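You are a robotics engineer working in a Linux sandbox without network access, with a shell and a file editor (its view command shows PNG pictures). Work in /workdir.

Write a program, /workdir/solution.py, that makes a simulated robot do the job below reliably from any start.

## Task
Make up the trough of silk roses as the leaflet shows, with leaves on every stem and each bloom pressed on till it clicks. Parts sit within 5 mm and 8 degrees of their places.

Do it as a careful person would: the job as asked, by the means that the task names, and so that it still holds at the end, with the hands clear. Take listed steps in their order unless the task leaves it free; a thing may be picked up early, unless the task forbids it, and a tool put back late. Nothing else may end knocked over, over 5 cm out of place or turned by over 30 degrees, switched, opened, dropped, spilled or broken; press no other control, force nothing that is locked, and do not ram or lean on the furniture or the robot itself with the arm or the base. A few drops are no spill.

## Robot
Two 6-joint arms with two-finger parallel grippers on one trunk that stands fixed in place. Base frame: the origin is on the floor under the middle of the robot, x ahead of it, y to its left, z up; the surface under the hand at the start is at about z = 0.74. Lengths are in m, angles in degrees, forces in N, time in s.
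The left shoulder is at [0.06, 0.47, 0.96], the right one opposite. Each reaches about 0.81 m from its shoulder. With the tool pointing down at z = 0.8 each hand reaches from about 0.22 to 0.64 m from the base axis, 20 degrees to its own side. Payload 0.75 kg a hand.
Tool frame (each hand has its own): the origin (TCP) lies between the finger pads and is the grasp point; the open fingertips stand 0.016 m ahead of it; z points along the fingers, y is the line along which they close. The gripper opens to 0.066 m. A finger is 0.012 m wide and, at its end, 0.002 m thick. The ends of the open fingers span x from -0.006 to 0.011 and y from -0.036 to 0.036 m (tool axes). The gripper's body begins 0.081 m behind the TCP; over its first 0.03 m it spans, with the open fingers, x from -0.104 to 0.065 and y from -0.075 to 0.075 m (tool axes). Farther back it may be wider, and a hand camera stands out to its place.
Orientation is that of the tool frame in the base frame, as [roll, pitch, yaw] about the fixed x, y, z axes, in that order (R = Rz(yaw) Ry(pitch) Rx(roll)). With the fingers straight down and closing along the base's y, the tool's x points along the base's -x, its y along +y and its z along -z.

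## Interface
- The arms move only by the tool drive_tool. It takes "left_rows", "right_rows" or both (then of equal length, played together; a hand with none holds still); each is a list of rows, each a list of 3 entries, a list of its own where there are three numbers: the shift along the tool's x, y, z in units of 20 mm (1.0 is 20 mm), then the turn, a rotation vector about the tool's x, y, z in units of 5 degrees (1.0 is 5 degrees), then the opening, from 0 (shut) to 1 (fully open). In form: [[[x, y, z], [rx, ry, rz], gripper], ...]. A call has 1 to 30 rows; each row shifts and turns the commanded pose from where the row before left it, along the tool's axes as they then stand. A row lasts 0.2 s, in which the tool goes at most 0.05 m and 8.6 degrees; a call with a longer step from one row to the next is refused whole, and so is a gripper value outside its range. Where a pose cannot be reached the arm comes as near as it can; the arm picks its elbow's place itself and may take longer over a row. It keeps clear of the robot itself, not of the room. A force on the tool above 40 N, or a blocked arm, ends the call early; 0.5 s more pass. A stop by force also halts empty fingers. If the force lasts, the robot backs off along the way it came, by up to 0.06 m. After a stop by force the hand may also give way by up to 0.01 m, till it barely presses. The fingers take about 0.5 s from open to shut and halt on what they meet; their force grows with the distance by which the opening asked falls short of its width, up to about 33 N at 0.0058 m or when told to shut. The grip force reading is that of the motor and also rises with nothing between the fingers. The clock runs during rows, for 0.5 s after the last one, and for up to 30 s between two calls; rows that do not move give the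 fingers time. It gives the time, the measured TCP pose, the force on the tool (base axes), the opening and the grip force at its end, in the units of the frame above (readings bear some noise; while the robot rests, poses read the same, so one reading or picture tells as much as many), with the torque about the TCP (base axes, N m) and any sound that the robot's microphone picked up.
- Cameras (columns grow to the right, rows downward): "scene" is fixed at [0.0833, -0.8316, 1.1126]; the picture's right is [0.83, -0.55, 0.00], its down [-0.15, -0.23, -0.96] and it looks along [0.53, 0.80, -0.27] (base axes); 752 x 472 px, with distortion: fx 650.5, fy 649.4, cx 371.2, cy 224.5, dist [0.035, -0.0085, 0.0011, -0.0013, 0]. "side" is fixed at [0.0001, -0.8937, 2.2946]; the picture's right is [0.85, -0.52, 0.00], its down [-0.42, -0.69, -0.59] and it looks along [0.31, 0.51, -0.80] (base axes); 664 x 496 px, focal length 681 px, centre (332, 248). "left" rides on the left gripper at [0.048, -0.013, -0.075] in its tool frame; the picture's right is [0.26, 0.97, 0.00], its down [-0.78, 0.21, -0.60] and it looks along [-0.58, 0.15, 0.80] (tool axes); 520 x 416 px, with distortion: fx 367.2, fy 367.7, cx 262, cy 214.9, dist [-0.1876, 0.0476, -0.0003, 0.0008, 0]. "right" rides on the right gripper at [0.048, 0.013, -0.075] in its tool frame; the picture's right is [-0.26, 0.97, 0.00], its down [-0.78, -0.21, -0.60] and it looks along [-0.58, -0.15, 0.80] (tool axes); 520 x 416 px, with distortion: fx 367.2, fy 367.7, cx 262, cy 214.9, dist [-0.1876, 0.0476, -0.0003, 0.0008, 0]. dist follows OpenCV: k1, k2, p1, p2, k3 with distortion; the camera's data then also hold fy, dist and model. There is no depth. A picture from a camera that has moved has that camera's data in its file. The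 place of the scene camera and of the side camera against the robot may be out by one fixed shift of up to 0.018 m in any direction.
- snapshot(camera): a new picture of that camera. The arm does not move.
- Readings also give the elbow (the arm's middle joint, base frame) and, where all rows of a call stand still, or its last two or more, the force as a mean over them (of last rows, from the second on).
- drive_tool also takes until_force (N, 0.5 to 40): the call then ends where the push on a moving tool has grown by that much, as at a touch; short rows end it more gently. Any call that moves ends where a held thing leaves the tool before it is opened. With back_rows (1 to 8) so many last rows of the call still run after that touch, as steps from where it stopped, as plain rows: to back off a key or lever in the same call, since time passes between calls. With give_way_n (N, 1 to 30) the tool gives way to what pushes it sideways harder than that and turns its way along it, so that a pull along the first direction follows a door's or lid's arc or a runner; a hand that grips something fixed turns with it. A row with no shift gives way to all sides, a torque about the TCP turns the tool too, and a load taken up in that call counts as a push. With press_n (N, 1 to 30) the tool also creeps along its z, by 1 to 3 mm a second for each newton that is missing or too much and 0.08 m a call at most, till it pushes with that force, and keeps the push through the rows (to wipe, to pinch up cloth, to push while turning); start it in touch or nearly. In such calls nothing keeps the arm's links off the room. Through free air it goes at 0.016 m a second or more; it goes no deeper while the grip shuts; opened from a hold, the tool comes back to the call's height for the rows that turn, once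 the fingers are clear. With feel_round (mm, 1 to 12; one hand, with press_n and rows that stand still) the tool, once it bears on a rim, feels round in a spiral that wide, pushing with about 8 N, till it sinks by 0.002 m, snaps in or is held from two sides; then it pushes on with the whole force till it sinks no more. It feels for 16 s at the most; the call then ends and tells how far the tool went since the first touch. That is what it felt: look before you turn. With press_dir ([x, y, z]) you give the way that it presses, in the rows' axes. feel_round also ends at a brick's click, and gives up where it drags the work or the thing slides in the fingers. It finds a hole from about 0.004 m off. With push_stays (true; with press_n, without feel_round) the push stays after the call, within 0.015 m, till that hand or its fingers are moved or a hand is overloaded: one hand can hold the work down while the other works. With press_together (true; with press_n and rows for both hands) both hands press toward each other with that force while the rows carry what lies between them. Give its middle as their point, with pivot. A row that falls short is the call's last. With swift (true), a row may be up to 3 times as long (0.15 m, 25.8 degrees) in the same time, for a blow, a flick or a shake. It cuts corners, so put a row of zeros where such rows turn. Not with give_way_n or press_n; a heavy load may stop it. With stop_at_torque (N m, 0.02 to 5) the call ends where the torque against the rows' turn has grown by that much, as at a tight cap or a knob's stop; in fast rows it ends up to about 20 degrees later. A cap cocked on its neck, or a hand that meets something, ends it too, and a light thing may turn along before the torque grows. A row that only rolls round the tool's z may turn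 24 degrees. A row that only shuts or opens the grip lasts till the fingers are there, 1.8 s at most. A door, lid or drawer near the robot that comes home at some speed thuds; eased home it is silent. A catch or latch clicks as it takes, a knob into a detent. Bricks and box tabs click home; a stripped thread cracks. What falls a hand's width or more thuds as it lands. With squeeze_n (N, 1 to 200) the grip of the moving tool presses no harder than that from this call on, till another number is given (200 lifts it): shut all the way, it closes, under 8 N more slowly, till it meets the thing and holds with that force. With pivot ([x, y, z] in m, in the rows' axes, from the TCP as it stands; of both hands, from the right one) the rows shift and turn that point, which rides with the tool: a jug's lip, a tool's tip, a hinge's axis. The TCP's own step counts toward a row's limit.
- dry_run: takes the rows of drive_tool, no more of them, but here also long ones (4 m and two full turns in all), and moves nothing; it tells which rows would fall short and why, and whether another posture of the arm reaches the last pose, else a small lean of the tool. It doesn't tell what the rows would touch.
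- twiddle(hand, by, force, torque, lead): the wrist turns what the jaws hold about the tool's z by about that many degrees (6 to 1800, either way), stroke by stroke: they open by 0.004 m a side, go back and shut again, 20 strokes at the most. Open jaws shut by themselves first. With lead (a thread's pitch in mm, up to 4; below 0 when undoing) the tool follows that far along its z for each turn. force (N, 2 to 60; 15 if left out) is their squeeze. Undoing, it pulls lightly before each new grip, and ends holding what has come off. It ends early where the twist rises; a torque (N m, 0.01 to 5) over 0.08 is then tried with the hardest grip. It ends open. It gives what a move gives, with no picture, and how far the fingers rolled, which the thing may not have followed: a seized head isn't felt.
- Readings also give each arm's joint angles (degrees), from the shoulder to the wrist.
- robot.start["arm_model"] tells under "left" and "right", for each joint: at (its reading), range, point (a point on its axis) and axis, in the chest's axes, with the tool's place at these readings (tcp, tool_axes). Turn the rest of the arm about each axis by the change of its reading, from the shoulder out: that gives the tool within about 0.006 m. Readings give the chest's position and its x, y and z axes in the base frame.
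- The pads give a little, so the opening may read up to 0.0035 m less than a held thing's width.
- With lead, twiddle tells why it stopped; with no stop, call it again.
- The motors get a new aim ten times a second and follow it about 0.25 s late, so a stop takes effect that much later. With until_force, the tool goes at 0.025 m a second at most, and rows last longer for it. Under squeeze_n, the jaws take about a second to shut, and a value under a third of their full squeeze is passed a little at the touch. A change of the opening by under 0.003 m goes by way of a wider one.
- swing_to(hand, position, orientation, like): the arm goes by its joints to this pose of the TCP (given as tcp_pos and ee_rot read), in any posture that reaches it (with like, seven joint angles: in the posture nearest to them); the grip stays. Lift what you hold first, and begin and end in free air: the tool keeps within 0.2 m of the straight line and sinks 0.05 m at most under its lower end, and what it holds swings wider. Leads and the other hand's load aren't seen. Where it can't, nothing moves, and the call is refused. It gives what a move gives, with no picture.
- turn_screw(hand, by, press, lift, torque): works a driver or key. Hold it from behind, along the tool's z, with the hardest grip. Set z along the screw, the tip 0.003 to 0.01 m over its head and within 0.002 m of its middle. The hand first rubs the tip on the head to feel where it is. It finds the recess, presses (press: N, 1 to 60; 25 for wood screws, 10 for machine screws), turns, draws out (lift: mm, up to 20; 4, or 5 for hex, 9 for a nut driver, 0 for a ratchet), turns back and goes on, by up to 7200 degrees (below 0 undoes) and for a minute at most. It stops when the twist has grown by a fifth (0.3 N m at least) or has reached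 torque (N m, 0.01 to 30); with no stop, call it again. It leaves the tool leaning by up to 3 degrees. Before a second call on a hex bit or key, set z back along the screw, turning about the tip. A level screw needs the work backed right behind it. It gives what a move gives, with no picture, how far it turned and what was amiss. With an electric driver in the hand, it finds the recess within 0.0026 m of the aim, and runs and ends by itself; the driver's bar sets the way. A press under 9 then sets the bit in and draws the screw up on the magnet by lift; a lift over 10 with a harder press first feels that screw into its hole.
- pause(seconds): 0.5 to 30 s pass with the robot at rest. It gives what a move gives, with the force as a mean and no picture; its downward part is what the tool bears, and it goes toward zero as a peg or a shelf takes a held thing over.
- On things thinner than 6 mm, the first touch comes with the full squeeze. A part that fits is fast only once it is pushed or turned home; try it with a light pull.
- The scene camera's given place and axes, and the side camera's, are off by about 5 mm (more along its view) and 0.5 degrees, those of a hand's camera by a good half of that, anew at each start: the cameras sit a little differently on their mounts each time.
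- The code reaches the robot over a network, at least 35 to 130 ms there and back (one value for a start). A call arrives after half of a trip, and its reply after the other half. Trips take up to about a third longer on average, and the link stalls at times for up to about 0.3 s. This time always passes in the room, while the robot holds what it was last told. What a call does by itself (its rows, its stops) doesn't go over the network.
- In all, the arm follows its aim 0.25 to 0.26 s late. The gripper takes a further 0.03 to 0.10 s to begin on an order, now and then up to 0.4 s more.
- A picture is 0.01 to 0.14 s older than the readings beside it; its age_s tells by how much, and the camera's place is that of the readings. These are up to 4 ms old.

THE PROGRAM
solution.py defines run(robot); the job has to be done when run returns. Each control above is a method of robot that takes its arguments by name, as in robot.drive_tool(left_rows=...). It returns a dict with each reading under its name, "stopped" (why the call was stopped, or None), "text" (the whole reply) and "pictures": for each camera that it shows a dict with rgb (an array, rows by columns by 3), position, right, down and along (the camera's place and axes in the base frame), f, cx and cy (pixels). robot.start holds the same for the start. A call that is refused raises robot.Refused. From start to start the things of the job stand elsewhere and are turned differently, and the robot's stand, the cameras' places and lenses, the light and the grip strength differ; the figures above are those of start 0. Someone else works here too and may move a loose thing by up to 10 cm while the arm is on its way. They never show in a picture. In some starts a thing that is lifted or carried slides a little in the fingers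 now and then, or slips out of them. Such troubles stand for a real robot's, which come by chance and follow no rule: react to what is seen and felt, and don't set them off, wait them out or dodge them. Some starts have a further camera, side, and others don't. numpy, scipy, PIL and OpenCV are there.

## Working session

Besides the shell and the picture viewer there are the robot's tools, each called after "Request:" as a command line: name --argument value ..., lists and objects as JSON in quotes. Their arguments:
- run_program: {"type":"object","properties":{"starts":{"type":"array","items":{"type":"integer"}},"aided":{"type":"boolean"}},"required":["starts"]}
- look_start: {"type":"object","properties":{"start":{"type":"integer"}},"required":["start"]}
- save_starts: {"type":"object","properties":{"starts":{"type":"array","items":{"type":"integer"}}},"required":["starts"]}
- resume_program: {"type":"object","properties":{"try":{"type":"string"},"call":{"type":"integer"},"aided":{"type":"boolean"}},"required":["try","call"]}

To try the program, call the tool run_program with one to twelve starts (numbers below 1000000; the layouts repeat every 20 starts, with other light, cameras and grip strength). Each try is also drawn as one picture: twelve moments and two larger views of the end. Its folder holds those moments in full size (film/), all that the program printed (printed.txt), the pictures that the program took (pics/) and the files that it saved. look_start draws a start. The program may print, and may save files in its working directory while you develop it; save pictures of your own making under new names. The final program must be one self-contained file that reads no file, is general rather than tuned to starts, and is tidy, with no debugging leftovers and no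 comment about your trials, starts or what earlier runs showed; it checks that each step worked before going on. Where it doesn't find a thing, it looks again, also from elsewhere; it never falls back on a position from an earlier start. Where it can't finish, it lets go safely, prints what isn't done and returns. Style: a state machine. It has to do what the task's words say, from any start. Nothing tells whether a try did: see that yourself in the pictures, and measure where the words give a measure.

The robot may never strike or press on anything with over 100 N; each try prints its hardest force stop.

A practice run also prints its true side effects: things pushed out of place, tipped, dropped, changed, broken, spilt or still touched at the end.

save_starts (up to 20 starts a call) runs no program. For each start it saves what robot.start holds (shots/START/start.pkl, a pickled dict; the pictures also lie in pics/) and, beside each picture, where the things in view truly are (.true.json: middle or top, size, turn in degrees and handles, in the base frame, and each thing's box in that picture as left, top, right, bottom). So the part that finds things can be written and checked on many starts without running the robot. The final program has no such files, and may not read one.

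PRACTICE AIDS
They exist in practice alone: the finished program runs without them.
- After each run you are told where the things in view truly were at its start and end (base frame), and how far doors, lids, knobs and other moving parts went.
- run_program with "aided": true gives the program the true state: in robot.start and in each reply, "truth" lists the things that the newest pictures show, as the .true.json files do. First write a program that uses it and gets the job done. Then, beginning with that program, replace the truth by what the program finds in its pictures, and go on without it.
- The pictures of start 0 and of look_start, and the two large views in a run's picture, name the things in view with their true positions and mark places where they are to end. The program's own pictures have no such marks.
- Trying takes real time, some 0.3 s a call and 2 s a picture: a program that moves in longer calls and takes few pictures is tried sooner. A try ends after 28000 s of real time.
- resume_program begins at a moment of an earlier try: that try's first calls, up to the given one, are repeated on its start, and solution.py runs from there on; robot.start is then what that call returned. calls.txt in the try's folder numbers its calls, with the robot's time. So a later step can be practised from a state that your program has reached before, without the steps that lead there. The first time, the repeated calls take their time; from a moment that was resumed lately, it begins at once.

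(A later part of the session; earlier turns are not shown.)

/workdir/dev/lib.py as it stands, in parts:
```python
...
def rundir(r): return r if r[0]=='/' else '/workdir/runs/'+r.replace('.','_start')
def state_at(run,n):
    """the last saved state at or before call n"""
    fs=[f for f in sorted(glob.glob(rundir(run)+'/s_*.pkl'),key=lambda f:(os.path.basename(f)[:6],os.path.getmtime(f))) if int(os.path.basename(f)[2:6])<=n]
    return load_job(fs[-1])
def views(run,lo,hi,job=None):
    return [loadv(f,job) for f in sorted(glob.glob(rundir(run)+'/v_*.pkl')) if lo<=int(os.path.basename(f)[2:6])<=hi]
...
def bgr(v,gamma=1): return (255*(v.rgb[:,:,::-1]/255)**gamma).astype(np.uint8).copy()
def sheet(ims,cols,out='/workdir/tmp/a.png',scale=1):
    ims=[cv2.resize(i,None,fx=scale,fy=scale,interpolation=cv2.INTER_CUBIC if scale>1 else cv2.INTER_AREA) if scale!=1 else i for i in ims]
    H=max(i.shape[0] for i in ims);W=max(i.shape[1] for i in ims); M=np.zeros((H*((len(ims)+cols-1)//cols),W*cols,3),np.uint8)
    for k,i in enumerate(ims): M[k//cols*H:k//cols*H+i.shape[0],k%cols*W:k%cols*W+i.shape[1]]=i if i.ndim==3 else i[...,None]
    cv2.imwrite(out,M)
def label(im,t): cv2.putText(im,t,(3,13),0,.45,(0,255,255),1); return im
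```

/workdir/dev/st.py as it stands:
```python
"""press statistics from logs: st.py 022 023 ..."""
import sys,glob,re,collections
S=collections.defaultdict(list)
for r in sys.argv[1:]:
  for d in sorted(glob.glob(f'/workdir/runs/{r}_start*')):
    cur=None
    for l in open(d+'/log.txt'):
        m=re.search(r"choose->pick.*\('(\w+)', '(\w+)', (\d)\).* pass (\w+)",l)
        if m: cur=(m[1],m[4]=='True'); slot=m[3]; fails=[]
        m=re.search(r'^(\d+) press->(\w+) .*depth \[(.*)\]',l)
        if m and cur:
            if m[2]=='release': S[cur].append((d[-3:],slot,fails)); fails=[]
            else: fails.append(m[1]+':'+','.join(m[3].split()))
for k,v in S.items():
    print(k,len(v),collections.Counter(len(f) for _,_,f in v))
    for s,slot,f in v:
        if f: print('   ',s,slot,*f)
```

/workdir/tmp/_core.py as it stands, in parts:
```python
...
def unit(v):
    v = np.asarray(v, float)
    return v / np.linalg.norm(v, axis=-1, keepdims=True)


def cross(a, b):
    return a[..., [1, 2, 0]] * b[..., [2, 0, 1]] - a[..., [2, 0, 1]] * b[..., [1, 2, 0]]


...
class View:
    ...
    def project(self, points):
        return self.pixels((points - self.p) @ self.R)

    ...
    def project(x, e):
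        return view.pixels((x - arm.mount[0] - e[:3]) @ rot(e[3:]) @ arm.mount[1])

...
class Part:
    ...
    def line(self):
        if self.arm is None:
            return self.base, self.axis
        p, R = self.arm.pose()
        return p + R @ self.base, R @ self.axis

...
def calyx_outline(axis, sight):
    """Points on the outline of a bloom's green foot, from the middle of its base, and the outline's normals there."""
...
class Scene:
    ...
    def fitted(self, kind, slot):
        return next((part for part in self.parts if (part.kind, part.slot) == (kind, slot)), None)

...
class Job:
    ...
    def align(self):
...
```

Request:
run_program --starts '[140,141,142,143,144,145,146,147,148,149,150,151]'

```text
start 140: the program ran to its end; ended at 1927 s after 1028 calls; force stops 0; side effects: none; picture: runs/027_start140/film.png
truly, at the start (base frame, m): stoneware trough middle [0.58, 0.01, 0.778], turned -90.0 degrees; green stem holder middle [0.46, 0.01, 0.776], turned -90.0 degrees; short stem middle [0.55, 0.343, 0.822], turned -90.0 degrees; leaf whorl middle [0.47, 0.405, 0.758], turned -90.0 degrees; medium stem middle [0.552, 0.416, 0.838], turned -90.0 degrees; leaf whorl middle [0.47, 0.33, 0.758], turned -73.0 degrees; long stem middle [0.618, 0.415, 0.853], turned -90.0 degrees; leaf whorl middle [0.47, 0.255, 0.758], turned -56.0 degrees; long stem middle [0.621, 0.271, 0.852], turned -90.0 degrees; leaf whorl middle [0.44, -0.235, 0.758], turned -39.0 degrees; medium stem middle [0.622, 0.344, 0.838], turned -90.0 degrees; leaf whorl middle [0.44, -0.31, 0.758], turned -22.0 degrees; short stem middle [0.55, 0.271, 0.822], turned -90.0 degrees; leaf whorl middle [0.44, -0.385, 0.758], turned -5.0 degrees; cream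 rose bloom middle [0.621, -0.235, 0.782], turned -90.0 degrees; red rose bloom middle [0.536, -0.388, 0.782], turned -40.0 degrees
truly, at the end (base frame, m): stoneware trough middle [0.58, 0.01, 0.778], turned -90.0 degrees; green stem holder middle [0.579, 0.01, 0.796], turned -90.0 degrees; short stem middle [0.579, 0.161, 0.853], turned -94.0 degrees; leaf whorl middle [0.578, 0.161, 0.889], turned -156.0 degrees; medium stem middle [0.578, 0.099, 0.868], turned -99.0 degrees; leaf whorl middle [0.577, 0.099, 0.919], turned -82.0 degrees; long stem middle [0.579, 0.04, 0.883], turned -95.0 degrees; leaf whorl middle [0.578, 0.041, 0.949], turned -74.0 degrees; long stem middle [0.578, -0.021, 0.883], turned -99.0 degrees; leaf whorl middle [0.578, -0.138, 0.889], turned 3.0 degrees; medium stem middle [0.579, -0.08, 0.868], turned 118.0 degrees; leaf whorl middle [0.579, -0.08, 0.919], turned 1.0 degrees; short stem middle [0.578, -0.139, 0.853], turned -163.0 degrees; leaf whorl middle [0.578, -0.021, 0.949], turned 63.0 degrees; cream rose bloom middle [0.579, -0.139, 0.935], turned -121.0 degrees; red rose bloom middle [0.576, 0.099, 0.965], turned 84.0 degrees
left 0 t 1926.6 [-0.3  1.5] [-2.8 -0.8] [-0.6  0.1] [-1.2 -1.1] [-0.1 -0.5] [-1.1  1.3]

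start 141: the program ran to its end; ended at 1604 s after 887 calls; force stops 0; side effects: none; picture: runs/027_start141/film.png
truly, at the start (base frame, m): stoneware trough middle [0.58, 0.01, 0.778], turned -90.0 degrees; green stem holder middle [0.46, 0.01, 0.776], turned -90.0 degrees; short stem middle [0.55, 0.343, 0.822], turned -90.0 degrees; leaf whorl middle [0.47, 0.405, 0.758], turned -90.0 degrees; medium stem middle [0.551, 0.417, 0.838], turned -90.0 degrees; leaf whorl middle [0.47, 0.33, 0.758], turned -73.0 degrees; long stem middle [0.618, 0.415, 0.853], turned -90.0 degrees; leaf whorl middle [0.47, 0.255, 0.758], turned -56.0 degrees; long stem middle [0.621, 0.271, 0.852], turned -90.0 degrees; leaf whorl middle [0.44, -0.235, 0.758], turned -39.0 degrees; medium stem middle [0.621, 0.345, 0.838], turned -90.0 degrees; leaf whorl middle [0.44, -0.31, 0.758], turned -22.0 degrees; short stem middle [0.55, 0.271, 0.822], turned -90.0 degrees; leaf whorl middle [0.44, -0.385, 0.758], turned -5.0 degrees; cream rose bloom middle [0.621, -0.235, 0.782], turned -90.0 degrees; red rose bloom middle [0.536, -0.388, 0.782], turned -40.0 degrees
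truly, at the end (base frame, m): stoneware trough middle [0.58, 0.01, 0.778], turned -90.0 degrees; green stem holder middle [0.58, 0.009, 0.796], turned -90.0 degrees; short stem middle [0.58, 0.158, 0.853], turned -92.0 degrees; leaf whorl middle [0.585, 0.096, 0.919], turned -135.0 degrees; medium stem middle [0.583, 0.098, 0.868], turned -100.0 degrees; leaf whorl middle [0.578, 0.157, 0.889], turned -51.0 degrees; long stem middle [0.583, 0.042, 0.883], turned -101.0 degrees; leaf whorl middle [0.585, 0.044, 0.949], turned -75.0 degrees; long stem middle [0.582, -0.023, 0.883], turned -104.0 degrees; leaf whorl middle [0.582, -0.138, 0.889], turned 2.0 degrees; medium stem middle [0.582, -0.082, 0.868], turned 117.0 degrees; leaf whorl middle [0.583, -0.084, 0.919], turned 4.0 degrees; short stem middle [0.581, -0.139, 0.853], turned -164.0 degrees; leaf whorl middle [0.585, -0.025, 0.949], turned 66.0 degrees; cream rose bloom middle [0.584, -0.137, 0.935], turned -87.0 degrees; red rose bloom middle [0.585, 0.095, 0.965], turned 84.0 degrees
left 1 t 1604.4

start 142: the program ran to its end; ended at 1659 s after 897 calls; force stops 0; side effects: none; picture: runs/027_start142/film.png
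truly, at the start (base frame, m): stoneware trough middle [0.58, 0.01, 0.778], turned -90.0 degrees; green stem holder middle [0.46, 0.01, 0.776], turned -90.0 degrees; short stem middle [0.55, 0.343, 0.822], turned -90.0 degrees; leaf whorl middle [0.47, 0.405, 0.758], turned -90.0 degrees; medium stem middle [0.551, 0.417, 0.838], turned -90.0 degrees; leaf whorl middle [0.47, 0.33, 0.758], turned -73.0 degrees; long stem middle [0.618, 0.415, 0.853], turned -90.0 degrees; leaf whorl middle [0.47, 0.255, 0.758], turned -56.0 degrees; long stem middle [0.621, 0.271, 0.852], turned -90.0 degrees; leaf whorl middle [0.44, -0.235, 0.758], turned -39.0 degrees; medium stem middle [0.621, 0.345, 0.838], turned -90.0 degrees; leaf whorl middle [0.44, -0.31, 0.758], turned -22.0 degrees; short stem middle [0.55, 0.271, 0.822], turned -90.0 degrees; leaf whorl middle [0.44, -0.385, 0.758], turned -5.0 degrees; cream rose bloom middle [0.621, -0.235, 0.782], turned -90.0 degrees; red rose bloom middle [0.536, -0.388, 0.782], turned -40.0 degrees
truly, at the end (base frame, m): stoneware trough middle [0.58, 0.01, 0.778], turned -90.0 degrees; green stem holder middle [0.58, 0.012, 0.796], turned -90.0 degrees; short stem middle [0.58, 0.162, 0.853], turned -95.0 degrees; leaf whorl middle [0.579, 0.041, 0.949], turned -132.0 degrees; medium stem middle [0.58, 0.1, 0.868], turned -102.0 degrees; leaf whorl middle [0.58, 0.099, 0.919], turned -92.0 degrees; long stem middle [0.58, 0.041, 0.883], turned -101.0 degrees; leaf whorl middle [0.58, 0.162, 0.889], turned -103.0 degrees; long stem middle [0.581, -0.019, 0.883], turned -85.0 degrees; leaf whorl middle [0.581, -0.019, 0.949], turned -9.0 degrees; medium stem middle [0.581, -0.08, 0.868], turned 110.0 degrees; leaf whorl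 middle [0.58, -0.138, 0.889], turned 31.0 degrees; short stem middle [0.58, -0.138, 0.853], turned -158.0 degrees; leaf whorl middle [0.582, -0.082, 0.919], turned 51.0 degrees; cream rose bloom middle [0.582, -0.139, 0.935], turned -116.0 degrees; red rose bloom middle [0.579, 0.099, 0.965], turned 75.0 degrees
left 0 t 1658.7 [1.6 2.3] [ 0.8 -2.5] [-0.2  0.5] [-0.4  1.3] [ 1.  -2.7] [0.  1.3]

start 143: the program ran to its end; ended at 1628 s after 872 calls; force stops 0; side effects: none; picture: runs/027_start143/film.png
truly, at the start (base frame, m): stoneware trough middle [0.58, 0.01, 0.778], turned -90.0 degrees; green stem holder middle [0.46, 0.01, 0.776], turned -90.0 degrees; short stem middle [0.55, 0.343, 0.822], turned -90.0 degrees; leaf whorl middle [0.47, 0.405, 0.758], turned -90.0 degrees; medium stem middle [0.552, 0.416, 0.838], turned -90.0 degrees; leaf whorl middle [0.47, 0.33, 0.758], turned -73.0 degrees; long stem middle [0.618, 0.415, 0.853], turned -90.0 degrees; leaf whorl middle [0.47, 0.255, 0.758], turned -56.0 degrees; long stem middle [0.621, 0.271, 0.852], turned -90.0 degrees; leaf whorl middle [0.44, -0.235, 0.758], turned -39.0 degrees; medium stem middle [0.622, 0.344, 0.838], turned -90.0 degrees; leaf whorl middle [0.44, -0.31, 0.758], turned -22.0 degrees; short stem middle [0.55, 0.271, 0.822], turned -90.0 degrees; leaf whorl middle [0.44, -0.385, 0.758], turned -5.0 degrees; cream rose bloom middle [0.621, -0.235, 0.782], turned -90.0 degrees; red rose bloom middle [0.536, -0.388, 0.782], turned -40.0 degrees
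truly, at the end (base frame, m): stoneware trough middle [0.58, 0.01, 0.778], turned -90.0 degrees; green stem holder middle [0.58, 0.01, 0.796], turned -90.0 degrees; short stem middle [0.58, 0.161, 0.853], turned -93.0 degrees; leaf whorl middle [0.579, 0.097, 0.919], turned -125.0 degrees; medium stem middle [0.579, 0.099, 0.868], turned -99.0 degrees; leaf whorl middle [0.58, 0.161, 0.889], turned -121.0 degrees; long stem middle [0.579, 0.039, 0.883], turned -99.0 degrees; leaf whorl middle [0.58, 0.038, 0.949], turned -101.0 degrees; long stem middle [0.579, -0.02, 0.883], turned -95.0 degrees; leaf whorl middle [0.578, -0.139, 0.889], turned -4.0 degrees; medium stem middle [0.581, -0.08, 0.868], turned 117.0 degrees; leaf whorl middle [0.582, -0.08, 0.919], turned 4.0 degrees; short stem middle [0.579, -0.139, 0.853], turned -170.0 degrees; leaf whorl middle [0.58, -0.021, 0.949], turned 64.0 degrees; cream rose bloom middle [0.579, -0.139, 0.935], turned -85.0 degrees; red rose bloom middle [0.578, 0.098, 0.965], turned 75.0 degrees
left 0 t 1628.1 [-0.7  1.3] [-1.7 -2.3] [-1.2 -1.9] [-1.2  0. ] [ 2.2 -0. ] [-1.8  1.4]

start 144: the program ran to its end; ended at 2132 s after 1155 calls; force stops 0; side effects: none; picture: runs/027_start144/film.png
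truly, at the start (base frame, m): stoneware trough middle [0.578, 0.006, 0.778], turned -90.0 degrees; green stem holder middle [0.458, 0.006, 0.776], turned -90.0 degrees; short stem middle [0.549, 0.339, 0.822], turned -90.0 degrees; leaf whorl middle [0.469, 0.401, 0.758], turned -90.0 degrees; medium stem middle [0.551, 0.412, 0.838], turned -90.0 degrees; leaf whorl middle [0.469, 0.326, 0.758], turned -73.0 degrees; long stem middle [0.617, 0.41, 0.853], turned -90.0 degrees; leaf whorl middle [0.469, 0.251, 0.758], turned -56.0 degrees; long stem middle [0.619, 0.266, 0.852], turned -90.0 degrees; leaf whorl middle [0.437, -0.239, 0.758], turned -39.0 degrees; medium stem middle [0.621, 0.34, 0.838], turned -90.0 degrees; leaf whorl middle [0.436, -0.314, 0.758], turned -22.0 degrees; short stem middle [0.549, 0.267, 0.822], turned -90.0 degrees; leaf whorl middle [0.436, -0.389, 0.758], turned -5.0 degrees; cream rose bloom middle [0.618, -0.24, 0.782], turned -90.0 degrees; red rose bloom middle [0.532, -0.392, 0.782], turned -40.0 degrees
truly, at the end (base frame, m): stoneware trough middle [0.578, 0.006, 0.778], turned -90.0 degrees; green stem holder middle [0.577, 0.007, 0.796], turned -90.0 degrees; short stem middle [0.578, 0.157, 0.853], turned -97.0 degrees; leaf whorl middle [0.578, 0.036, 0.949], turned -135.0 degrees; medium stem middle [0.577, 0.096, 0.868], turned -101.0 degrees; leaf whorl middle [0.577, 0.095, 0.919], turned -92.0 degrees; long stem middle [0.577, 0.037, 0.883], turned -101.0 degrees; leaf whorl middle [0.578, 0.157, 0.889], turned -105.0 degrees; long stem middle [0.576, -0.024, 0.883], turned -86.0 degrees; leaf whorl middle [0.575, -0.024, 0.949], turned -6.0 degrees; medium stem middle [0.578, -0.083, 0.868], turned 130.0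 degrees; leaf whorl middle [0.579, -0.084, 0.919], turned 9.0 degrees; short stem middle [0.575, -0.144, 0.853], turned -167.0 degrees; leaf whorl middle [0.574, -0.145, 0.889], turned 75.0 degrees; cream rose bloom middle [0.576, -0.146, 0.935], turned -121.0 degrees; red rose bloom middle [0.576, 0.096, 0.965], turned 82.0 degrees
left 0 t 2131.9 [-0.2  2. ] [-1.4  0. ] [-0.6 -0.2] [-2.4 -0.2] [3.9 1.2] [-1.7 -1.6]

start 145: the program ran to its end; ended at 1886 s after 1021 calls; force stops 0; side effects: none; picture: runs/027_start145/film.png
truly, at the start (base frame, m): stoneware trough middle [0.58, 0.01, 0.778], turned -90.0 degrees; green stem holder middle [0.46, 0.01, 0.776], turned -90.0 degrees; short stem middle [0.55, 0.343, 0.822], turned -90.0 degrees; leaf whorl middle [0.47, 0.405, 0.758], turned -90.0 degrees; medium stem middle [0.551, 0.417, 0.838], turned -90.0 degrees; leaf whorl middle [0.47, 0.33, 0.758], turned -73.0 degrees; long stem middle [0.618, 0.415, 0.853], turned -90.0 degrees; leaf whorl middle [0.47, 0.255, 0.758], turned -56.0 degrees; long stem middle [0.621, 0.271, 0.852], turned -90.0 degrees; leaf whorl middle [0.44, -0.235, 0.758], turned -39.0 degrees; medium stem middle [0.621, 0.345, 0.838], turned -90.0 degrees; leaf whorl middle [0.44, -0.31, 0.758], turned -22.0 degrees; short stem middle [0.55, 0.271, 0.822], turned -90.0 degrees; leaf whorl middle [0.44, -0.385, 0.758], turned -5.0 degrees; cream rose bloom middle [0.621, -0.235, 0.782], turned -90.0 degrees; red rose bloom middle [0.536, -0.388, 0.782], turned -40.0 degrees
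truly, at the end (base frame, m): stoneware trough middle [0.58, 0.01, 0.778], turned -90.0 degrees; green stem holder middle [0.579, 0.01, 0.796], turned -90.0 degrees; short stem middle [0.579, 0.161, 0.853], turned -94.0 degrees; leaf whorl middle [0.579, 0.099, 0.919], turned -84.0 degrees; medium stem middle [0.579, 0.1, 0.868], turned -98.0 degrees; leaf whorl middle [0.58, 0.161, 0.889], turned -122.0 degrees; long stem middle [0.581, 0.041, 0.883], turned -98.0 degrees; leaf whorl middle [0.583, 0.042, 0.949], turned -81.0 degrees; long stem middle [0.581, -0.019, 0.883], turned -109.0 degrees; leaf whorl middle [0.578, -0.139, 0.889], turned 10.0 degrees; medium stem middle [0.581, -0.081, 0.868], turned 118.0 degrees; leaf whorl middle [0.581, -0.081, 0.919], turned -2.0 degrees; short stem middle [0.579, -0.139, 0.853], turned -158.0 degrees; leaf whorl middle [0.582, -0.019, 0.949], turned 47.0 degrees; cream rose bloom middle [0.579, -0.139, 0.935], turned -119.0 degrees; red rose bloom middle [0.578, 0.1, 0.965], turned 77.0 degrees
left 0 t 1886.1 [-0.6  2.1] [-1.6 -0.6] [2.1 1.4] [0.9 0.9] [ 0.8 -1.4] [-3.   1.1]

start 146: the program ran to its end; ended at 1767 s after 951 calls; force stops 0; side effects: none; picture: runs/027_start146/film.png
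truly, at the start (base frame, m): stoneware trough middle [0.58, 0.01, 0.778], turned -90.0 degrees; green stem holder middle [0.46, 0.01, 0.776], turned -90.0 degrees; short stem middle [0.55, 0.343, 0.822], turned -90.0 degrees; leaf whorl middle [0.47, 0.405, 0.758], turned -90.0 degrees; medium stem middle [0.552, 0.416, 0.838], turned -90.0 degrees; leaf whorl middle [0.47, 0.33, 0.758], turned -73.0 degrees; long stem middle [0.618, 0.415, 0.853], turned -90.0 degrees; leaf whorl middle [0.47, 0.255, 0.758], turned -56.0 degrees; long stem middle [0.621, 0.271, 0.852], turned -90.0 degrees; leaf whorl middle [0.44, -0.235, 0.758], turned -39.0 degrees; medium stem middle [0.622, 0.344, 0.838], turned -90.0 degrees; leaf whorl middle [0.44, -0.31, 0.758], turned -22.0 degrees; short stem middle [0.55, 0.271, 0.822], turned -90.0 degrees; leaf whorl middle [0.44, -0.385, 0.758], turned -5.0 degrees; cream rose bloom middle [0.621, -0.235, 0.782], turned -90.0 degrees; red rose bloom middle [0.536, -0.388, 0.782], turned -40.0 degrees
truly, at the end (base frame, m): stoneware trough middle [0.58, 0.01, 0.778], turned -90.0 degrees; green stem holder middle [0.579, 0.009, 0.796], turned -90.0 degrees; short stem middle [0.578, 0.16, 0.853], turned -94.0 degrees; leaf whorl middle [0.578, 0.16, 0.889], turned -75.0 degrees; medium stem middle [0.58, 0.099, 0.868], turned -111.0 degrees; leaf whorl middle [0.582, 0.1, 0.919], turned -99.0 degrees; long stem middle [0.58, 0.04, 0.883], turned -110.0 degrees; leaf whorl middle [0.581, 0.041, 0.949], turned -80.0 degrees; long stem middle [0.58, -0.02, 0.883], turned -93.0 degrees; leaf whorl middle [0.581, -0.139, 0.889], turned 4.0 degrees; medium stem middle [0.58, -0.081, 0.868], turned 116.0 degrees; leaf whorl middle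 [0.582, -0.081, 0.919], turned -1.0 degrees; short stem middle [0.58, -0.14, 0.853], turned -158.0 degrees; leaf whorl middle [0.581, -0.021, 0.949], turned 20.0 degrees; cream rose bloom middle [0.583, -0.139, 0.935], turned -95.0 degrees; red rose bloom middle [0.581, 0.099, 0.965], turned 72.0 degrees
left 0 t 1767.1 [-2.  -0.1] [ 1.3 -0.8] [0.9 1.2] [ 0.9 -0.5] [ 1.7 -1. ] [2.1 1.1]

start 147: the program ran to its end; ended at 2021 s after 1110 calls; force stops 0; side effects: none; picture: runs/027_start147/film.png
truly, at the start (base frame, m): stoneware trough middle [0.58, 0.01, 0.778], turned -90.0 degrees; green stem holder middle [0.46, 0.01, 0.776], turned -90.0 degrees; short stem middle [0.55, 0.343, 0.822], turned -90.0 degrees; leaf whorl middle [0.47, 0.405, 0.758], turned -90.0 degrees; medium stem middle [0.552, 0.416, 0.838], turned -90.0 degrees; leaf whorl middle [0.47, 0.33, 0.758], turned -73.0 degrees; long stem middle [0.618, 0.415, 0.853], turned -90.0 degrees; leaf whorl middle [0.47, 0.255, 0.758], turned -56.0 degrees; long stem middle [0.621, 0.271, 0.852], turned -90.0 degrees; leaf whorl middle [0.44, -0.235, 0.758], turned -39.0 degrees; medium stem middle [0.622, 0.344, 0.838], turned -90.0 degrees; leaf whorl middle [0.44, -0.31, 0.758], turned -22.0 degrees; short stem middle [0.55, 0.271, 0.822], turned -90.0 degrees; leaf whorl middle [0.44, -0.385, 0.758], turned -5.0 degrees; cream rose bloom middle [0.621, -0.235, 0.782], turned -90.0 degrees; red rose bloom middle [0.536, -0.388, 0.782], turned -40.0 degrees
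truly, at the end (base frame, m): stoneware trough middle [0.58, 0.01, 0.778], turned -90.0 degrees; green stem holder middle [0.579, 0.009, 0.796], turned -90.0 degrees; short stem middle [0.578, 0.16, 0.853], turned -92.0 degrees; leaf whorl middle [0.578, 0.159, 0.889], turned -155.0 degrees; medium stem middle [0.578, 0.098, 0.868], turned -110.0 degrees; leaf whorl middle [0.577, 0.099, 0.919], turned -169.0 degrees; long stem middle [0.579, 0.04, 0.883], turned -106.0 degrees; leaf whorl middle [0.579, 0.039, 0.949], turned -84.0 degrees; long stem middle [0.579, -0.02, 0.883], turned -109.0 degrees; leaf whorl middle [0.58, -0.141, 0.889], turned -4.0 degrees; medium stem middle [0.58, -0.08, 0.868], turned 120.0 degrees; leaf whorl middle [0.581, -0.08, 0.919], turned 1.0 degrees; short stem middle [0.58, -0.141, 0.853], turned -168.0 degrees; leaf whorl middle [0.579, -0.019, 0.949], turned 72.0 degrees; cream rose bloom middle [0.583, -0.142, 0.935], turned -118.0 degrees; red rose bloom middle [0.576, 0.099, 0.965], turned 73.0 degrees
left 0 t 2021.0 [-1.3  0.6] [-2.4 -1.1] [ 0.  -0.2] [0.3 2.1] [2.7 1.2] [ 1.8 -0.3]

start 148: the program ran to its end; ended at 1845 s after 988 calls; force stops 0; side effects: none; picture: runs/027_start148/film.png
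truly, at the start (base frame, m): stoneware trough middle [0.58, 0.01, 0.778], turned -90.0 degrees; green stem holder middle [0.46, 0.01, 0.776], turned -90.0 degrees; short stem middle [0.55, 0.343, 0.822], turned -90.0 degrees; leaf whorl middle [0.47, 0.405, 0.758], turned -90.0 degrees; medium stem middle [0.552, 0.416, 0.838], turned -90.0 degrees; leaf whorl middle [0.47, 0.33, 0.758], turned -73.0 degrees; long stem middle [0.618, 0.415, 0.853], turned -90.0 degrees; leaf whorl middle [0.47, 0.255, 0.758], turned -56.0 degrees; long stem middle [0.621, 0.271, 0.852], turned -90.0 degrees; leaf whorl middle [0.44, -0.235, 0.758], turned -39.0 degrees; medium stem middle [0.622, 0.344, 0.838], turned -90.0 degrees; leaf whorl middle [0.44, -0.31, 0.758], turned -22.0 degrees; short stem middle [0.55, 0.271, 0.822], turned -90.0 degrees; leaf whorl middle [0.44, -0.385, 0.758], turned -5.0 degrees; cream rose bloom middle [0.621, -0.235, 0.782], turned -90.0 degrees; red rose bloom middle [0.536, -0.388, 0.782], turned -40.0 degrees
truly, at the end (base frame, m): stoneware trough middle [0.58, 0.01, 0.778], turned -90.0 degrees; green stem holder middle [0.579, 0.009, 0.796], turned -90.0 degrees; short stem middle [0.577, 0.16, 0.853], turned -102.0 degrees; leaf whorl middle [0.579, 0.04, 0.949], turned -135.0 degrees; medium stem middle [0.579, 0.1, 0.868], turned -101.0 degrees; leaf whorl middle [0.579, 0.102, 0.919], turned -94.0 degrees; long stem middle [0.579, 0.04, 0.883], turned -110.0 degrees; leaf whorl middle [0.576, 0.16, 0.889], turned -111.0 degrees; long stem middle [0.578, -0.02, 0.883], turned -100.0 degrees; leaf whorl middle [0.58, -0.081, 0.919], turned -33.0 degrees; medium stem middle [0.58, -0.08, 0.868], turned 116.0 degrees; leaf whorl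 middle [0.579, -0.139, 0.889], turned 31.0 degrees; short stem middle [0.579, -0.14, 0.853], turned -166.0 degrees; leaf whorl middle [0.578, -0.019, 0.949], turned 65.0 degrees; cream rose bloom middle [0.581, -0.138, 0.935], turned -91.0 degrees; red rose bloom middle [0.578, 0.102, 0.965], turned 82.0 degrees
left 0 t 1845.1 [-2.8  0.6] [1.3 1.3] [ 0.1 -0.3] [-1.   1.6] [ 2.4 -0.4] [1.6 1. ]

start 149: the program ran to its end; ended at 2162 s after 1137 calls; force stops 0; side effects: none; picture: runs/027_start149/film.png
truly, at the start (base frame, m): stoneware trough middle [0.58, 0.01, 0.778], turned -90.0 degrees; green stem holder middle [0.46, 0.01, 0.776], turned -90.0 degrees; short stem middle [0.55, 0.343, 0.822], turned -90.0 degrees; leaf whorl middle [0.47, 0.405, 0.758], turned -90.0 degrees; medium stem middle [0.552, 0.416, 0.838], turned -90.0 degrees; leaf whorl middle [0.47, 0.33, 0.758], turned -73.0 degrees; long stem middle [0.618, 0.415, 0.853], turned -90.0 degrees; leaf whorl middle [0.47, 0.255, 0.758], turned -56.0 degrees; long stem middle [0.621, 0.271, 0.852], turned -90.0 degrees; leaf whorl middle [0.44, -0.235, 0.758], turned -39.0 degrees; medium stem middle [0.622, 0.344, 0.838], turned -90.0 degrees; leaf whorl middle [0.44, -0.31, 0.758], turned -22.0 degrees; short stem middle [0.55, 0.271, 0.822], turned -90.0 degrees; leaf whorl middle [0.44, -0.385, 0.758], turned -5.0 degrees; cream rose bloom middle [0.621, -0.235, 0.782], turned -90.0 degrees; red rose bloom middle [0.536, -0.388, 0.782], turned -40.0 degrees
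truly, at the end (base frame, m): stoneware trough middle [0.58, 0.01, 0.778], turned -90.0 degrees; green stem holder middle [0.579, 0.011, 0.796], turned -90.0 degrees; short stem middle [0.579, 0.162, 0.853], turned -88.0 degrees; leaf whorl middle [0.576, 0.043, 0.949], turned -127.0 degrees; medium stem middle [0.577, 0.102, 0.868], turned -92.0 degrees; leaf whorl middle [0.576, 0.101, 0.919], turned -80.0 degrees; long stem middle [0.578, -0.02, 0.883], turned -114.0 degrees; leaf whorl middle [0.578, 0.162, 0.889], turned -95.0 degrees; long stem middle [0.578, 0.042, 0.883], turned -89.0 degrees; leaf whorl middle [0.58, -0.08, 0.919], turned 41.0 degrees; medium stem middle [0.58, -0.079, 0.868], turned 113.0 degrees; leaf whorl middle [0.58, -0.137, 0.889], turned 30.0 degrees; short stem middle [0.581, -0.138, 0.853], turned -163.0 degrees; leaf whorl middle [0.577, -0.02, 0.949], turned 50.0 degrees; cream rose bloom middle [0.582, -0.138, 0.935], turned -118.0 degrees; red rose bloom middle [0.574, 0.102, 0.965], turned 90.0 degrees
left 0 t 2162.2 [-0.6  1.7] [-2.7  1.3] [-2.   1.7] [-3.4 -1. ] [ 0.6 -0.6] [1.4 1.1]

start 150: the program ran to its end; ended at 1518 s after 827 calls; force stops 0; side effects: none; picture: runs/027_start150/film.png
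truly, at the start (base frame, m): stoneware trough middle [0.58, 0.01, 0.778], turned -90.0 degrees; green stem holder middle [0.46, 0.01, 0.776], turned -90.0 degrees; short stem middle [0.55, 0.343, 0.822], turned -90.0 degrees; leaf whorl middle [0.47, 0.405, 0.758], turned -90.0 degrees; medium stem middle [0.552, 0.416, 0.838], turned -90.0 degrees; leaf whorl middle [0.47, 0.33, 0.758], turned -73.0 degrees; long stem middle [0.618, 0.415, 0.853], turned -90.0 degrees; leaf whorl middle [0.47, 0.255, 0.758], turned -56.0 degrees; long stem middle [0.621, 0.271, 0.852], turned -90.0 degrees; leaf whorl middle [0.44, -0.235, 0.758], turned -39.0 degrees; medium stem middle [0.622, 0.344, 0.838], turned -90.0 degrees; leaf whorl middle [0.44, -0.31, 0.758], turned -22.0 degrees; short stem middle [0.55, 0.271, 0.822], turned -90.0 degrees; leaf whorl middle [0.44, -0.385, 0.758], turned -5.0 degrees; cream rose bloom middle [0.621, -0.235, 0.782], turned -90.0 degrees; red rose bloom middle [0.536, -0.388, 0.782], turned -40.0 degrees
truly, at the end (base frame, m): stoneware trough middle [0.58, 0.01, 0.778], turned -90.0 degrees; green stem holder middle [0.579, 0.01, 0.796], turned -90.0 degrees; short stem middle [0.58, 0.161, 0.853], turned -94.0 degrees; leaf whorl middle [0.581, 0.162, 0.889], turned -75.0 degrees; medium stem middle [0.58, 0.1, 0.868], turned -99.0 degrees; leaf whorl middle [0.581, 0.1, 0.919], turned -90.0 degrees; long stem middle [0.581, 0.04, 0.883], turned -113.0 degrees; leaf whorl middle [0.583, 0.04, 0.949], turned -82.0 degrees; long stem middle [0.58, -0.02, 0.883], turned -97.0 degrees; leaf whorl middle [0.579, -0.139, 0.889], turned 1.0 degrees; medium stem middle [0.58, -0.079, 0.868], turned 114.0 degrees; leaf whorl middle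 [0.581, -0.078, 0.919], turned -1.0 degrees; short stem middle [0.579, -0.139, 0.853], turned -163.0 degrees; leaf whorl middle [0.582, -0.02, 0.949], turned 63.0 degrees; cream rose bloom middle [0.58, -0.139, 0.935], turned -83.0 degrees; red rose bloom middle [0.581, 0.1, 0.965], turned 83.0 degrees
left 0 t 1517.8 [2.4 2.1] [ 2.2 -0.4] [3.  0.8] [ 1.2 -0.4] [0.3 1.5] [-2.6  1.3]

start 151: the program ran to its end; ended at 1763 s after 950 calls; force stops 0; side effects: none; picture: runs/027_start151/film.png
truly, at the start (base frame, m): stoneware trough middle [0.58, 0.01, 0.778], turned -90.0 degrees; green stem holder middle [0.46, 0.01, 0.776], turned -90.0 degrees; short stem middle [0.55, 0.343, 0.822], turned -90.0 degrees; leaf whorl middle [0.47, 0.405, 0.758], turned -90.0 degrees; medium stem middle [0.552, 0.416, 0.838], turned -90.0 degrees; leaf whorl middle [0.47, 0.33, 0.758], turned -73.0 degrees; long stem middle [0.618, 0.415, 0.853], turned -90.0 degrees; leaf whorl middle [0.47, 0.255, 0.758], turned -56.0 degrees; long stem middle [0.621, 0.271, 0.852], turned -90.0 degrees; leaf whorl middle [0.44, -0.235, 0.758], turned -39.0 degrees; medium stem middle [0.622, 0.344, 0.838], turned -90.0 degrees; leaf whorl middle [0.44, -0.31, 0.758], turned -22.0 degrees; short stem middle [0.55, 0.271, 0.822], turned -90.0 degrees; leaf whorl middle [0.44, -0.385, 0.758], turned -5.0 degrees; cream rose bloom middle [0.621, -0.235, 0.782], turned -90.0 degrees; red rose bloom middle [0.536, -0.388, 0.782], turned -40.0 degrees
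truly, at the end (base frame, m): stoneware trough middle [0.58, 0.01, 0.778], turned -90.0 degrees; green stem holder middle [0.579, 0.01, 0.796], turned -90.0 degrees; short stem middle [0.58, 0.158, 0.853], turned -98.0 degrees; leaf whorl middle [0.581, 0.158, 0.889], turned -158.0 degrees; medium stem middle [0.58, 0.1, 0.868], turned -100.0 degrees; leaf whorl middle [0.582, 0.101, 0.919], turned -61.0 degrees; long stem middle [0.581, 0.04, 0.883], turned -109.0 degrees; leaf whorl middle [0.583, 0.039, 0.949], turned -82.0 degrees; long stem middle [0.58, -0.02, 0.883], turned -94.0 degrees; leaf whorl middle [0.579, -0.138, 0.889], turned 0.0 degrees; medium stem middle [0.58, -0.081, 0.868], turned 120.0 degrees; leaf whorl middle [0.581, -0.081, 0.919], turned 3.0 degrees; short stem middle [0.579, -0.139, 0.853], turned -170.0 degrees; leaf whorl middle [0.582, -0.02, 0.949], turned 75.0 degrees; cream rose bloom middle [0.581, -0.139, 0.935], turned -128.0 degrees; red rose bloom middle [0.581, 0.101, 0.965], turned 84.0 degrees
left 0 t 1762.6 [ 1.3 -2.8] [2.4 0.1] [ 3.1 -0.9] [ 3.6 -0.3] [ 2.  -1.8] [0.5 1.5]
```

```bash
cd /workdir; grep -H "PRINT" runs/027_start*/log.txt | sed 's/runs\///;s/\/log.txt:PRINT//' | cut -c1-200; python dev/st.py 027; grep -c "straighten->" runs/027_start*/log.txt; tail -50 runs/027_start141/log.txt | cut -c1-200
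```

```text
027_start140 Done.
027_start141 press: the pink bloom won't go home
027_start141 press: the pink bloom won't go home
027_start141 press: the pink bloom won't go home
027_start141 align: the right arm can't reach [ 0.582 -0.008  1.018]
027_start141 recover: the right arm can't reach [ 0.582 -0.008  1.049]
027_start141 recover: the right arm can't reach [ 0.582 -0.008  1.049]
027_start141 recover: the right arm can't reach [ 0.582 -0.008  1.049]
027_start141 recover: the right arm can't reach [ 0.582 -0.008  1.049]
027_start141 recover: the right arm can't reach [ 0.582 -0.008  1.049]
027_start141 Not done: pink bloom in place 4
027_start142 Done.
027_start143 Done.
027_start144 Done.
027_start145 Done.
027_start146 Done.
027_start147 Done.
027_start148 Done.
027_start149 straighten: stopped in row 3 (left hand): the held thing left the tool; the commanded pose is now the measured one
027_start149 Done.
027_start150 Done.
027_start151 Done.
('stem', False) 48 Counter({0: 42, 1: 6})
    141 0 95:-2.5,2.1,0.2
    145 2 247:-1.8,0.2,0.9
    146 0 98:-2.9,3.6,0.7
    147 0 96:-3.4,2.4,0.4
    147 3 263:-1.8,1.8,0.1
    150 1 170:-3.,1.7,0.2
('stem', True) 24 Counter({0: 24})
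('whorl', False) 72 Counter({0: 71, 1: 1})
    141 3 456:1.1,-2.,1.4
('bloom', True) 36 Counter({0: 36})
('bloom', False) 35 Counter({0: 33, 1: 2})
    141 4 604:-0.7,-1.7,0.9
    146 5 534:-2.2,-1.4,0.5
runs/027_start140/log.txt:17
runs/027_start141/log.txt:0
runs/027_start142/log.txt:10
runs/027_start143/log.txt:9
runs/027_start144/log.txt:23
runs/027_start145/log.txt:14
runs/027_start146/log.txt:10
runs/027_start147/log.txt:20
runs/027_start148/log.txt:15
runs/027_start149/log.txt:25
runs/027_start150/log.txt:6
runs/027_start151/log.txt:11
703 press->align t=1303 cpu 0.1 w 0.0498 hold [ 1.9 -8.3  1.1] dip 42.1  depth [ 0.6 -2.3 11. ]
710 align->press t=1318 cpu 0.7 w 0.0498 hold [  4.4 -13.2  -1.3] dip 48.1  views 3
PRINT press: the pink bloom won't go home
719 press->recover t=1320 cpu 0.0 w 0.0498 hold [  4.4 -13.2  -1.3] dip 48.1  depth [ 0.  -1.1 -1.4]
720 recover->approach t=1329 cpu 0.2 w 0.0498 hold [  4.4 -13.2  -1.3] dip 48.1 
725 approach->align t=1335 cpu 0.2 spin 48 [ 29.  12.  98.  53.  30. -63.] [ 41.  42.  39.   6.  52. -35.]
727 align->press t=1340 cpu 0.3 w 0.0498 hold [ 1.4 -9.6 -0.9] dip 45.6  views 2
732 press->align t=1343 cpu 0.0 w 0.0498 hold [ 1.4 -9.6 -0.9] dip 45.6  depth [ 2.3  2.  -2.2]
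733 align->press t=1351 cpu 0.3 w 0.0498 hold [-0.4 -6.4  0.9] dip 39.8  views 2
740 press->align t=1367 cpu 0.1 w 0.0498 hold [-0.4 -6.4  0.9] dip 39.8  depth [-3.9 -2.2  9.9]
747 align->press t=1380 cpu 0.7 w 0.0498 hold [ 1.8 -8.5  2.1] dip 38.9  views 3
756 press->align t=1396 cpu 0.1 w 0.0498 hold [ 1.8 -8.5  2.1] dip 38.9  depth [ 0.8 -3.7 11.4]
763 align->press t=1409 cpu 0.7 w 0.0498 hold [  2.4 -11.7   0.8] dip 41.9  views 3
PRINT press: the pink bloom won't go home
772 press->recover t=1416 cpu 0.0 w 0.0498 hold [  2.4 -11.7   0.8] dip 41.9  depth [-2.2 -1.7 18.9]
775 recover->approach t=1424 cpu 0.1 w 0.0498 hold [  2.4 -11.7   0.8] dip 41.9 
780 approach->align t=1430 cpu 0.2 spin 48 [ 32.  18.  90.  48.  29. -57.] [ 41.  38.  49.   8.  42. -33.]
782 align->press t=1445 cpu 1.0 w 0.0498 hold [  6.9 -14.6   0.1] dip 48.1  views 3
791 press->align t=1461 cpu 0.1 w 0.0498 hold [  6.9 -14.6   0.1] dip 48.1  depth [-1.7  0.1 12.1]
798 align->press t=1474 cpu 0.6 w 0.0498 hold [  7.  -17.8  -2.9] dip 52.4  views 3
807 press->align t=1482 cpu 0.1 w 0.0498 hold [  7.  -17.8  -2.9] dip 52.4  depth [-1.1 -1.9 16. ]
811 align->press t=1491 cpu 0.3 w 0.0498 hold [  6.7 -15.2  -1.9] dip 52.9  views 2
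818 press->align t=1507 cpu 0.1 w 0.0498 hold [  6.7 -15.2  -1.9] dip 52.9  depth [-0.5 -3.1  8.9]
825 align->press t=1517 cpu 0.5 w 0.0498 hold [  9.9 -15.3  -0.1] dip 55.4  views 3
PRINT press: the pink bloom won't go home
834 press->recover t=1532 cpu 0.1 w 0.0498 hold [  9.9 -15.3  -0.1] dip 55.4  depth [ 1.2 -3.  13.6]
841 recover->approach t=1541 cpu 0.1 w 0.0498 hold [  9.9 -15.3  -0.1] dip 55.4 
846 approach->align t=1546 cpu 0.2 spin 47 [ 37.  18.  91.  32.  21. -34.] [ 41.  44.  36.   6.  55. -50.]
848 align->press t=1555 cpu 0.4 w 0.0498 hold [ 11.7 -14.5  -6.7] dip 56.2  views 2
855 press->align t=1560 cpu 0.0 w 0.0498 hold [ 11.7 -14.5  -6.7] dip 56.2  depth [-3.2 -0.6 20.2]
857 align->press t=1572 cpu 0.5 w 0.0498 hold [ 12.8 -13.1   3. ] dip 55.5  views 3
866 press->align t=1574 cpu 0.0 w 0.0498 hold [ 12.8 -13.1   3. ] dip 55.5  depth [ 1.3  1.4 -2.4]
PRINT align: the right arm can't reach [ 0.582 -0.008  1.018]
867 align->recover t=1582 cpu 0.7 w 0.0498 hold [17.5 -8.8 -9.2] dip 68.9  views 3
PRINT recover: the right arm can't reach [ 0.582 -0.008  1.049]
872 recover->recover t=1584 cpu 0.0 w 0.0498 hold [17.5 -8.8 -9.2] dip 68.9 
PRINT recover: the right arm can't reach [ 0.582 -0.008  1.049]
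874 recover->recover t=1586 cpu 0.0 w 0.0498 hold [17.5 -8.8 -9.2] dip 68.9 
PRINT recover: the right arm can't reach [ 0.582 -0.008  1.049]
876 recover->recover t=1588 cpu 0.0 w 0.0498 hold [17.5 -8.8 -9.2] dip 68.9 
PRINT recover: the right arm can't reach [ 0.582 -0.008  1.049]
878 recover->recover t=1589 cpu 0.0 w 0.0498 hold [17.5 -8.8 -9.2] dip 68.9 
PRINT recover: the right arm can't reach [ 0.582 -0.008  1.049]
880 recover->finish t=1591 cpu 0.0 w 0.0498 hold [17.5 -8.8 -9.2] dip 68.9 
   call 883 drive_tool t 1591.9 | None | ['heard: thud']
882 finish->report t=1604 cpu 0.4 
PRINT Not done: pink bloom in place 4
887 report->None t=1604 cpu 0.0 
LEAN
END left 1 t 1604.4 wall 2068
```

```bash
cd /workdir; grep -B1 -A12 "'pink', 3" runs/027_start141/log.txt | cut -c1-200; grep -A6 "'whorl', 'leaf', 3" runs/027_start141/log.txt | cut -c1-200;  cat > dev/d13.py <<'E'
"""align views with the model's calyx outline and stem: d13.py run:presscall ..."""
from lib import *
ims=[]
for r,n in [x.split(':') for x in sys.argv[1:]]:
    n=int(n); job=state_at(r,n); kind,_,slot=job.steps[0]; stem=job.scene.fitted('stem',slot)
    n0=max(int(os.path.basename(f)[2:6]) for f in glob.glob(rundir(r)+'/s_*align.pkl') if int(os.path.basename(f)[2:6])<n)
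    V=views(r,n0+1,n,job)
    for v in V[:1]+V[1:2]+V[-1:]:
        p=job.part; arm=p.arm; q=arm.q; arm.q=v.d['qs'][arm.hand]; b,a=p.line(); arm.q=q
        Z=np.linalg.norm(v.p-b)*1e3/v.K[0,0]*5; im=cv2.resize(bgr(v,.55),None,fx=Z,fy=Z,interpolation=cv2.INTER_CUBIC)
        P=lambda x: tuple(int(round(c)) for c in (v.project(x)+.5)*Z-.5)
        side=unit(cross(a,v.p-b))
        for x in calyx_outline(a,unit(b-v.p))[0]: cv2.circle(im,P(b+x),1,(255,255,0),-1)
        for z in np.arange(0,.04,.001): cv2.circle(im,P(b+z*a),1,(255,255,0),-1)
        for z in np.arange(stem.length,.1,-.002):
            rr=.003 if z<stem.length-.0099 else .0018
            for s in(-1,1): cv2.circle(im,P(stem.base+z*stem.axis+s*rr*side),1,(0,255,255),-1)
        c=np.clip(np.array(P(b)),[130,180],np.array(im.shape[1::-1])-[130,180]); ims.append(label(im[c[1]-180:c[1]+180,c[0]-130:c[0]+130].copy(),r+' '+v.name))
sheet(ims,6)
E
cd dev; python d13.py $(grep -A60 "'pink', 3" ../runs/027_start141/log.txt | grep -E "^[0-9]+ press" | head -6 | awk '{print "027.141:"$1}')
```

```text
659 verify->choose t=1209 cpu 0.0 bloom 2 views 2 top off [ 2.9  0.4 -0. ] foot [0.1 0.1] bias [0. 0.]  | 
659 choose->pick t=1209 cpu 0.6 ('bloom', 'pink', 3) cost 1.9 from [ 0.535 -0.235] right dip 35 spin 12 pass False q [ 35.  25. 126.  41. -31. -21.]
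659 pick->approach t=1227 cpu 0.3 w 0.0498 hold [-0.5  0.   0.5] dip 34.9 
668 approach->align t=1244 cpu 0.7 spin 62 [ 60.  28.  75. -48.  50.  77.] [ 35.  40.  47.  31.  45. -36.]
674 align->press t=1257 cpu 0.6 w 0.0498 hold [-1.3 -2.3  2.2] dip 36.0  views 3
683 press->align t=1259 cpu 0.0 w 0.0498 hold [-1.3 -2.3  2.2] dip 36.0  depth [-2.3 -1.  -0.3]
684 align->press t=1272 cpu 0.7 w 0.0498 hold [-1.  -4.8  2. ] dip 37.2  views 3
693 press->align t=1275 cpu 0.0 w 0.0498 hold [-1.  -4.8  2. ] dip 37.2  depth [-1.4 -0.1 -0.7]
694 align->press t=1288 cpu 0.7 w 0.0498 hold [ 1.9 -8.3  1.1] dip 42.1  views 3
703 press->align t=1303 cpu 0.1 w 0.0498 hold [ 1.9 -8.3  1.1] dip 42.1  depth [ 0.6 -2.3 11. ]
710 align->press t=1318 cpu 0.7 w 0.0498 hold [  4.4 -13.2  -1.3] dip 48.1  views 3
PRINT press: the pink bloom won't go home
719 press->recover t=1320 cpu 0.0 w 0.0498 hold [  4.4 -13.2  -1.3] dip 48.1  depth [ 0.  -1.1 -1.4]
720 recover->approach t=1329 cpu 0.2 w 0.0498 hold [  4.4 -13.2  -1.3] dip 48.1 
436 choose->pick t=799 cpu 0.3 ('whorl', 'leaf', 3) cost 3.1 from [ 0.44  -0.385] right dip 42 spin -22 pass False q [ 39.  13. 142.  87. -42. -33.]
436 pick->approach t=818 cpu 0.2 w 0.0118 hold [-0.1  0.  -0.2] dip 42.0 
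445 approach->align t=830 cpu 0.3 spin 41 [ 34.  27.  78.  42.  30. -49.] [41. 38. 48. -0. 45.  3.]
449 align->press t=838 cpu 0.2 w 0.0114 hold [-0.1  0.  -0.2] dip 42.0  views 2
456 press->align t=840 cpu 0.0 w 0.0114 hold [-0.1  0.  -0.2] dip 42.0  depth [ 1.1 -2.   1.4]
457 align->press t=848 cpu 0.2 w 0.0114 hold [-0.1  0.  -0.2] dip 42.0  views 2
464 press->release t=857 cpu 0.1 w 0.0114 hold [-0.1  0.  -0.2] dip 42.0  depth [ 0.2  0.5 41.2]
```

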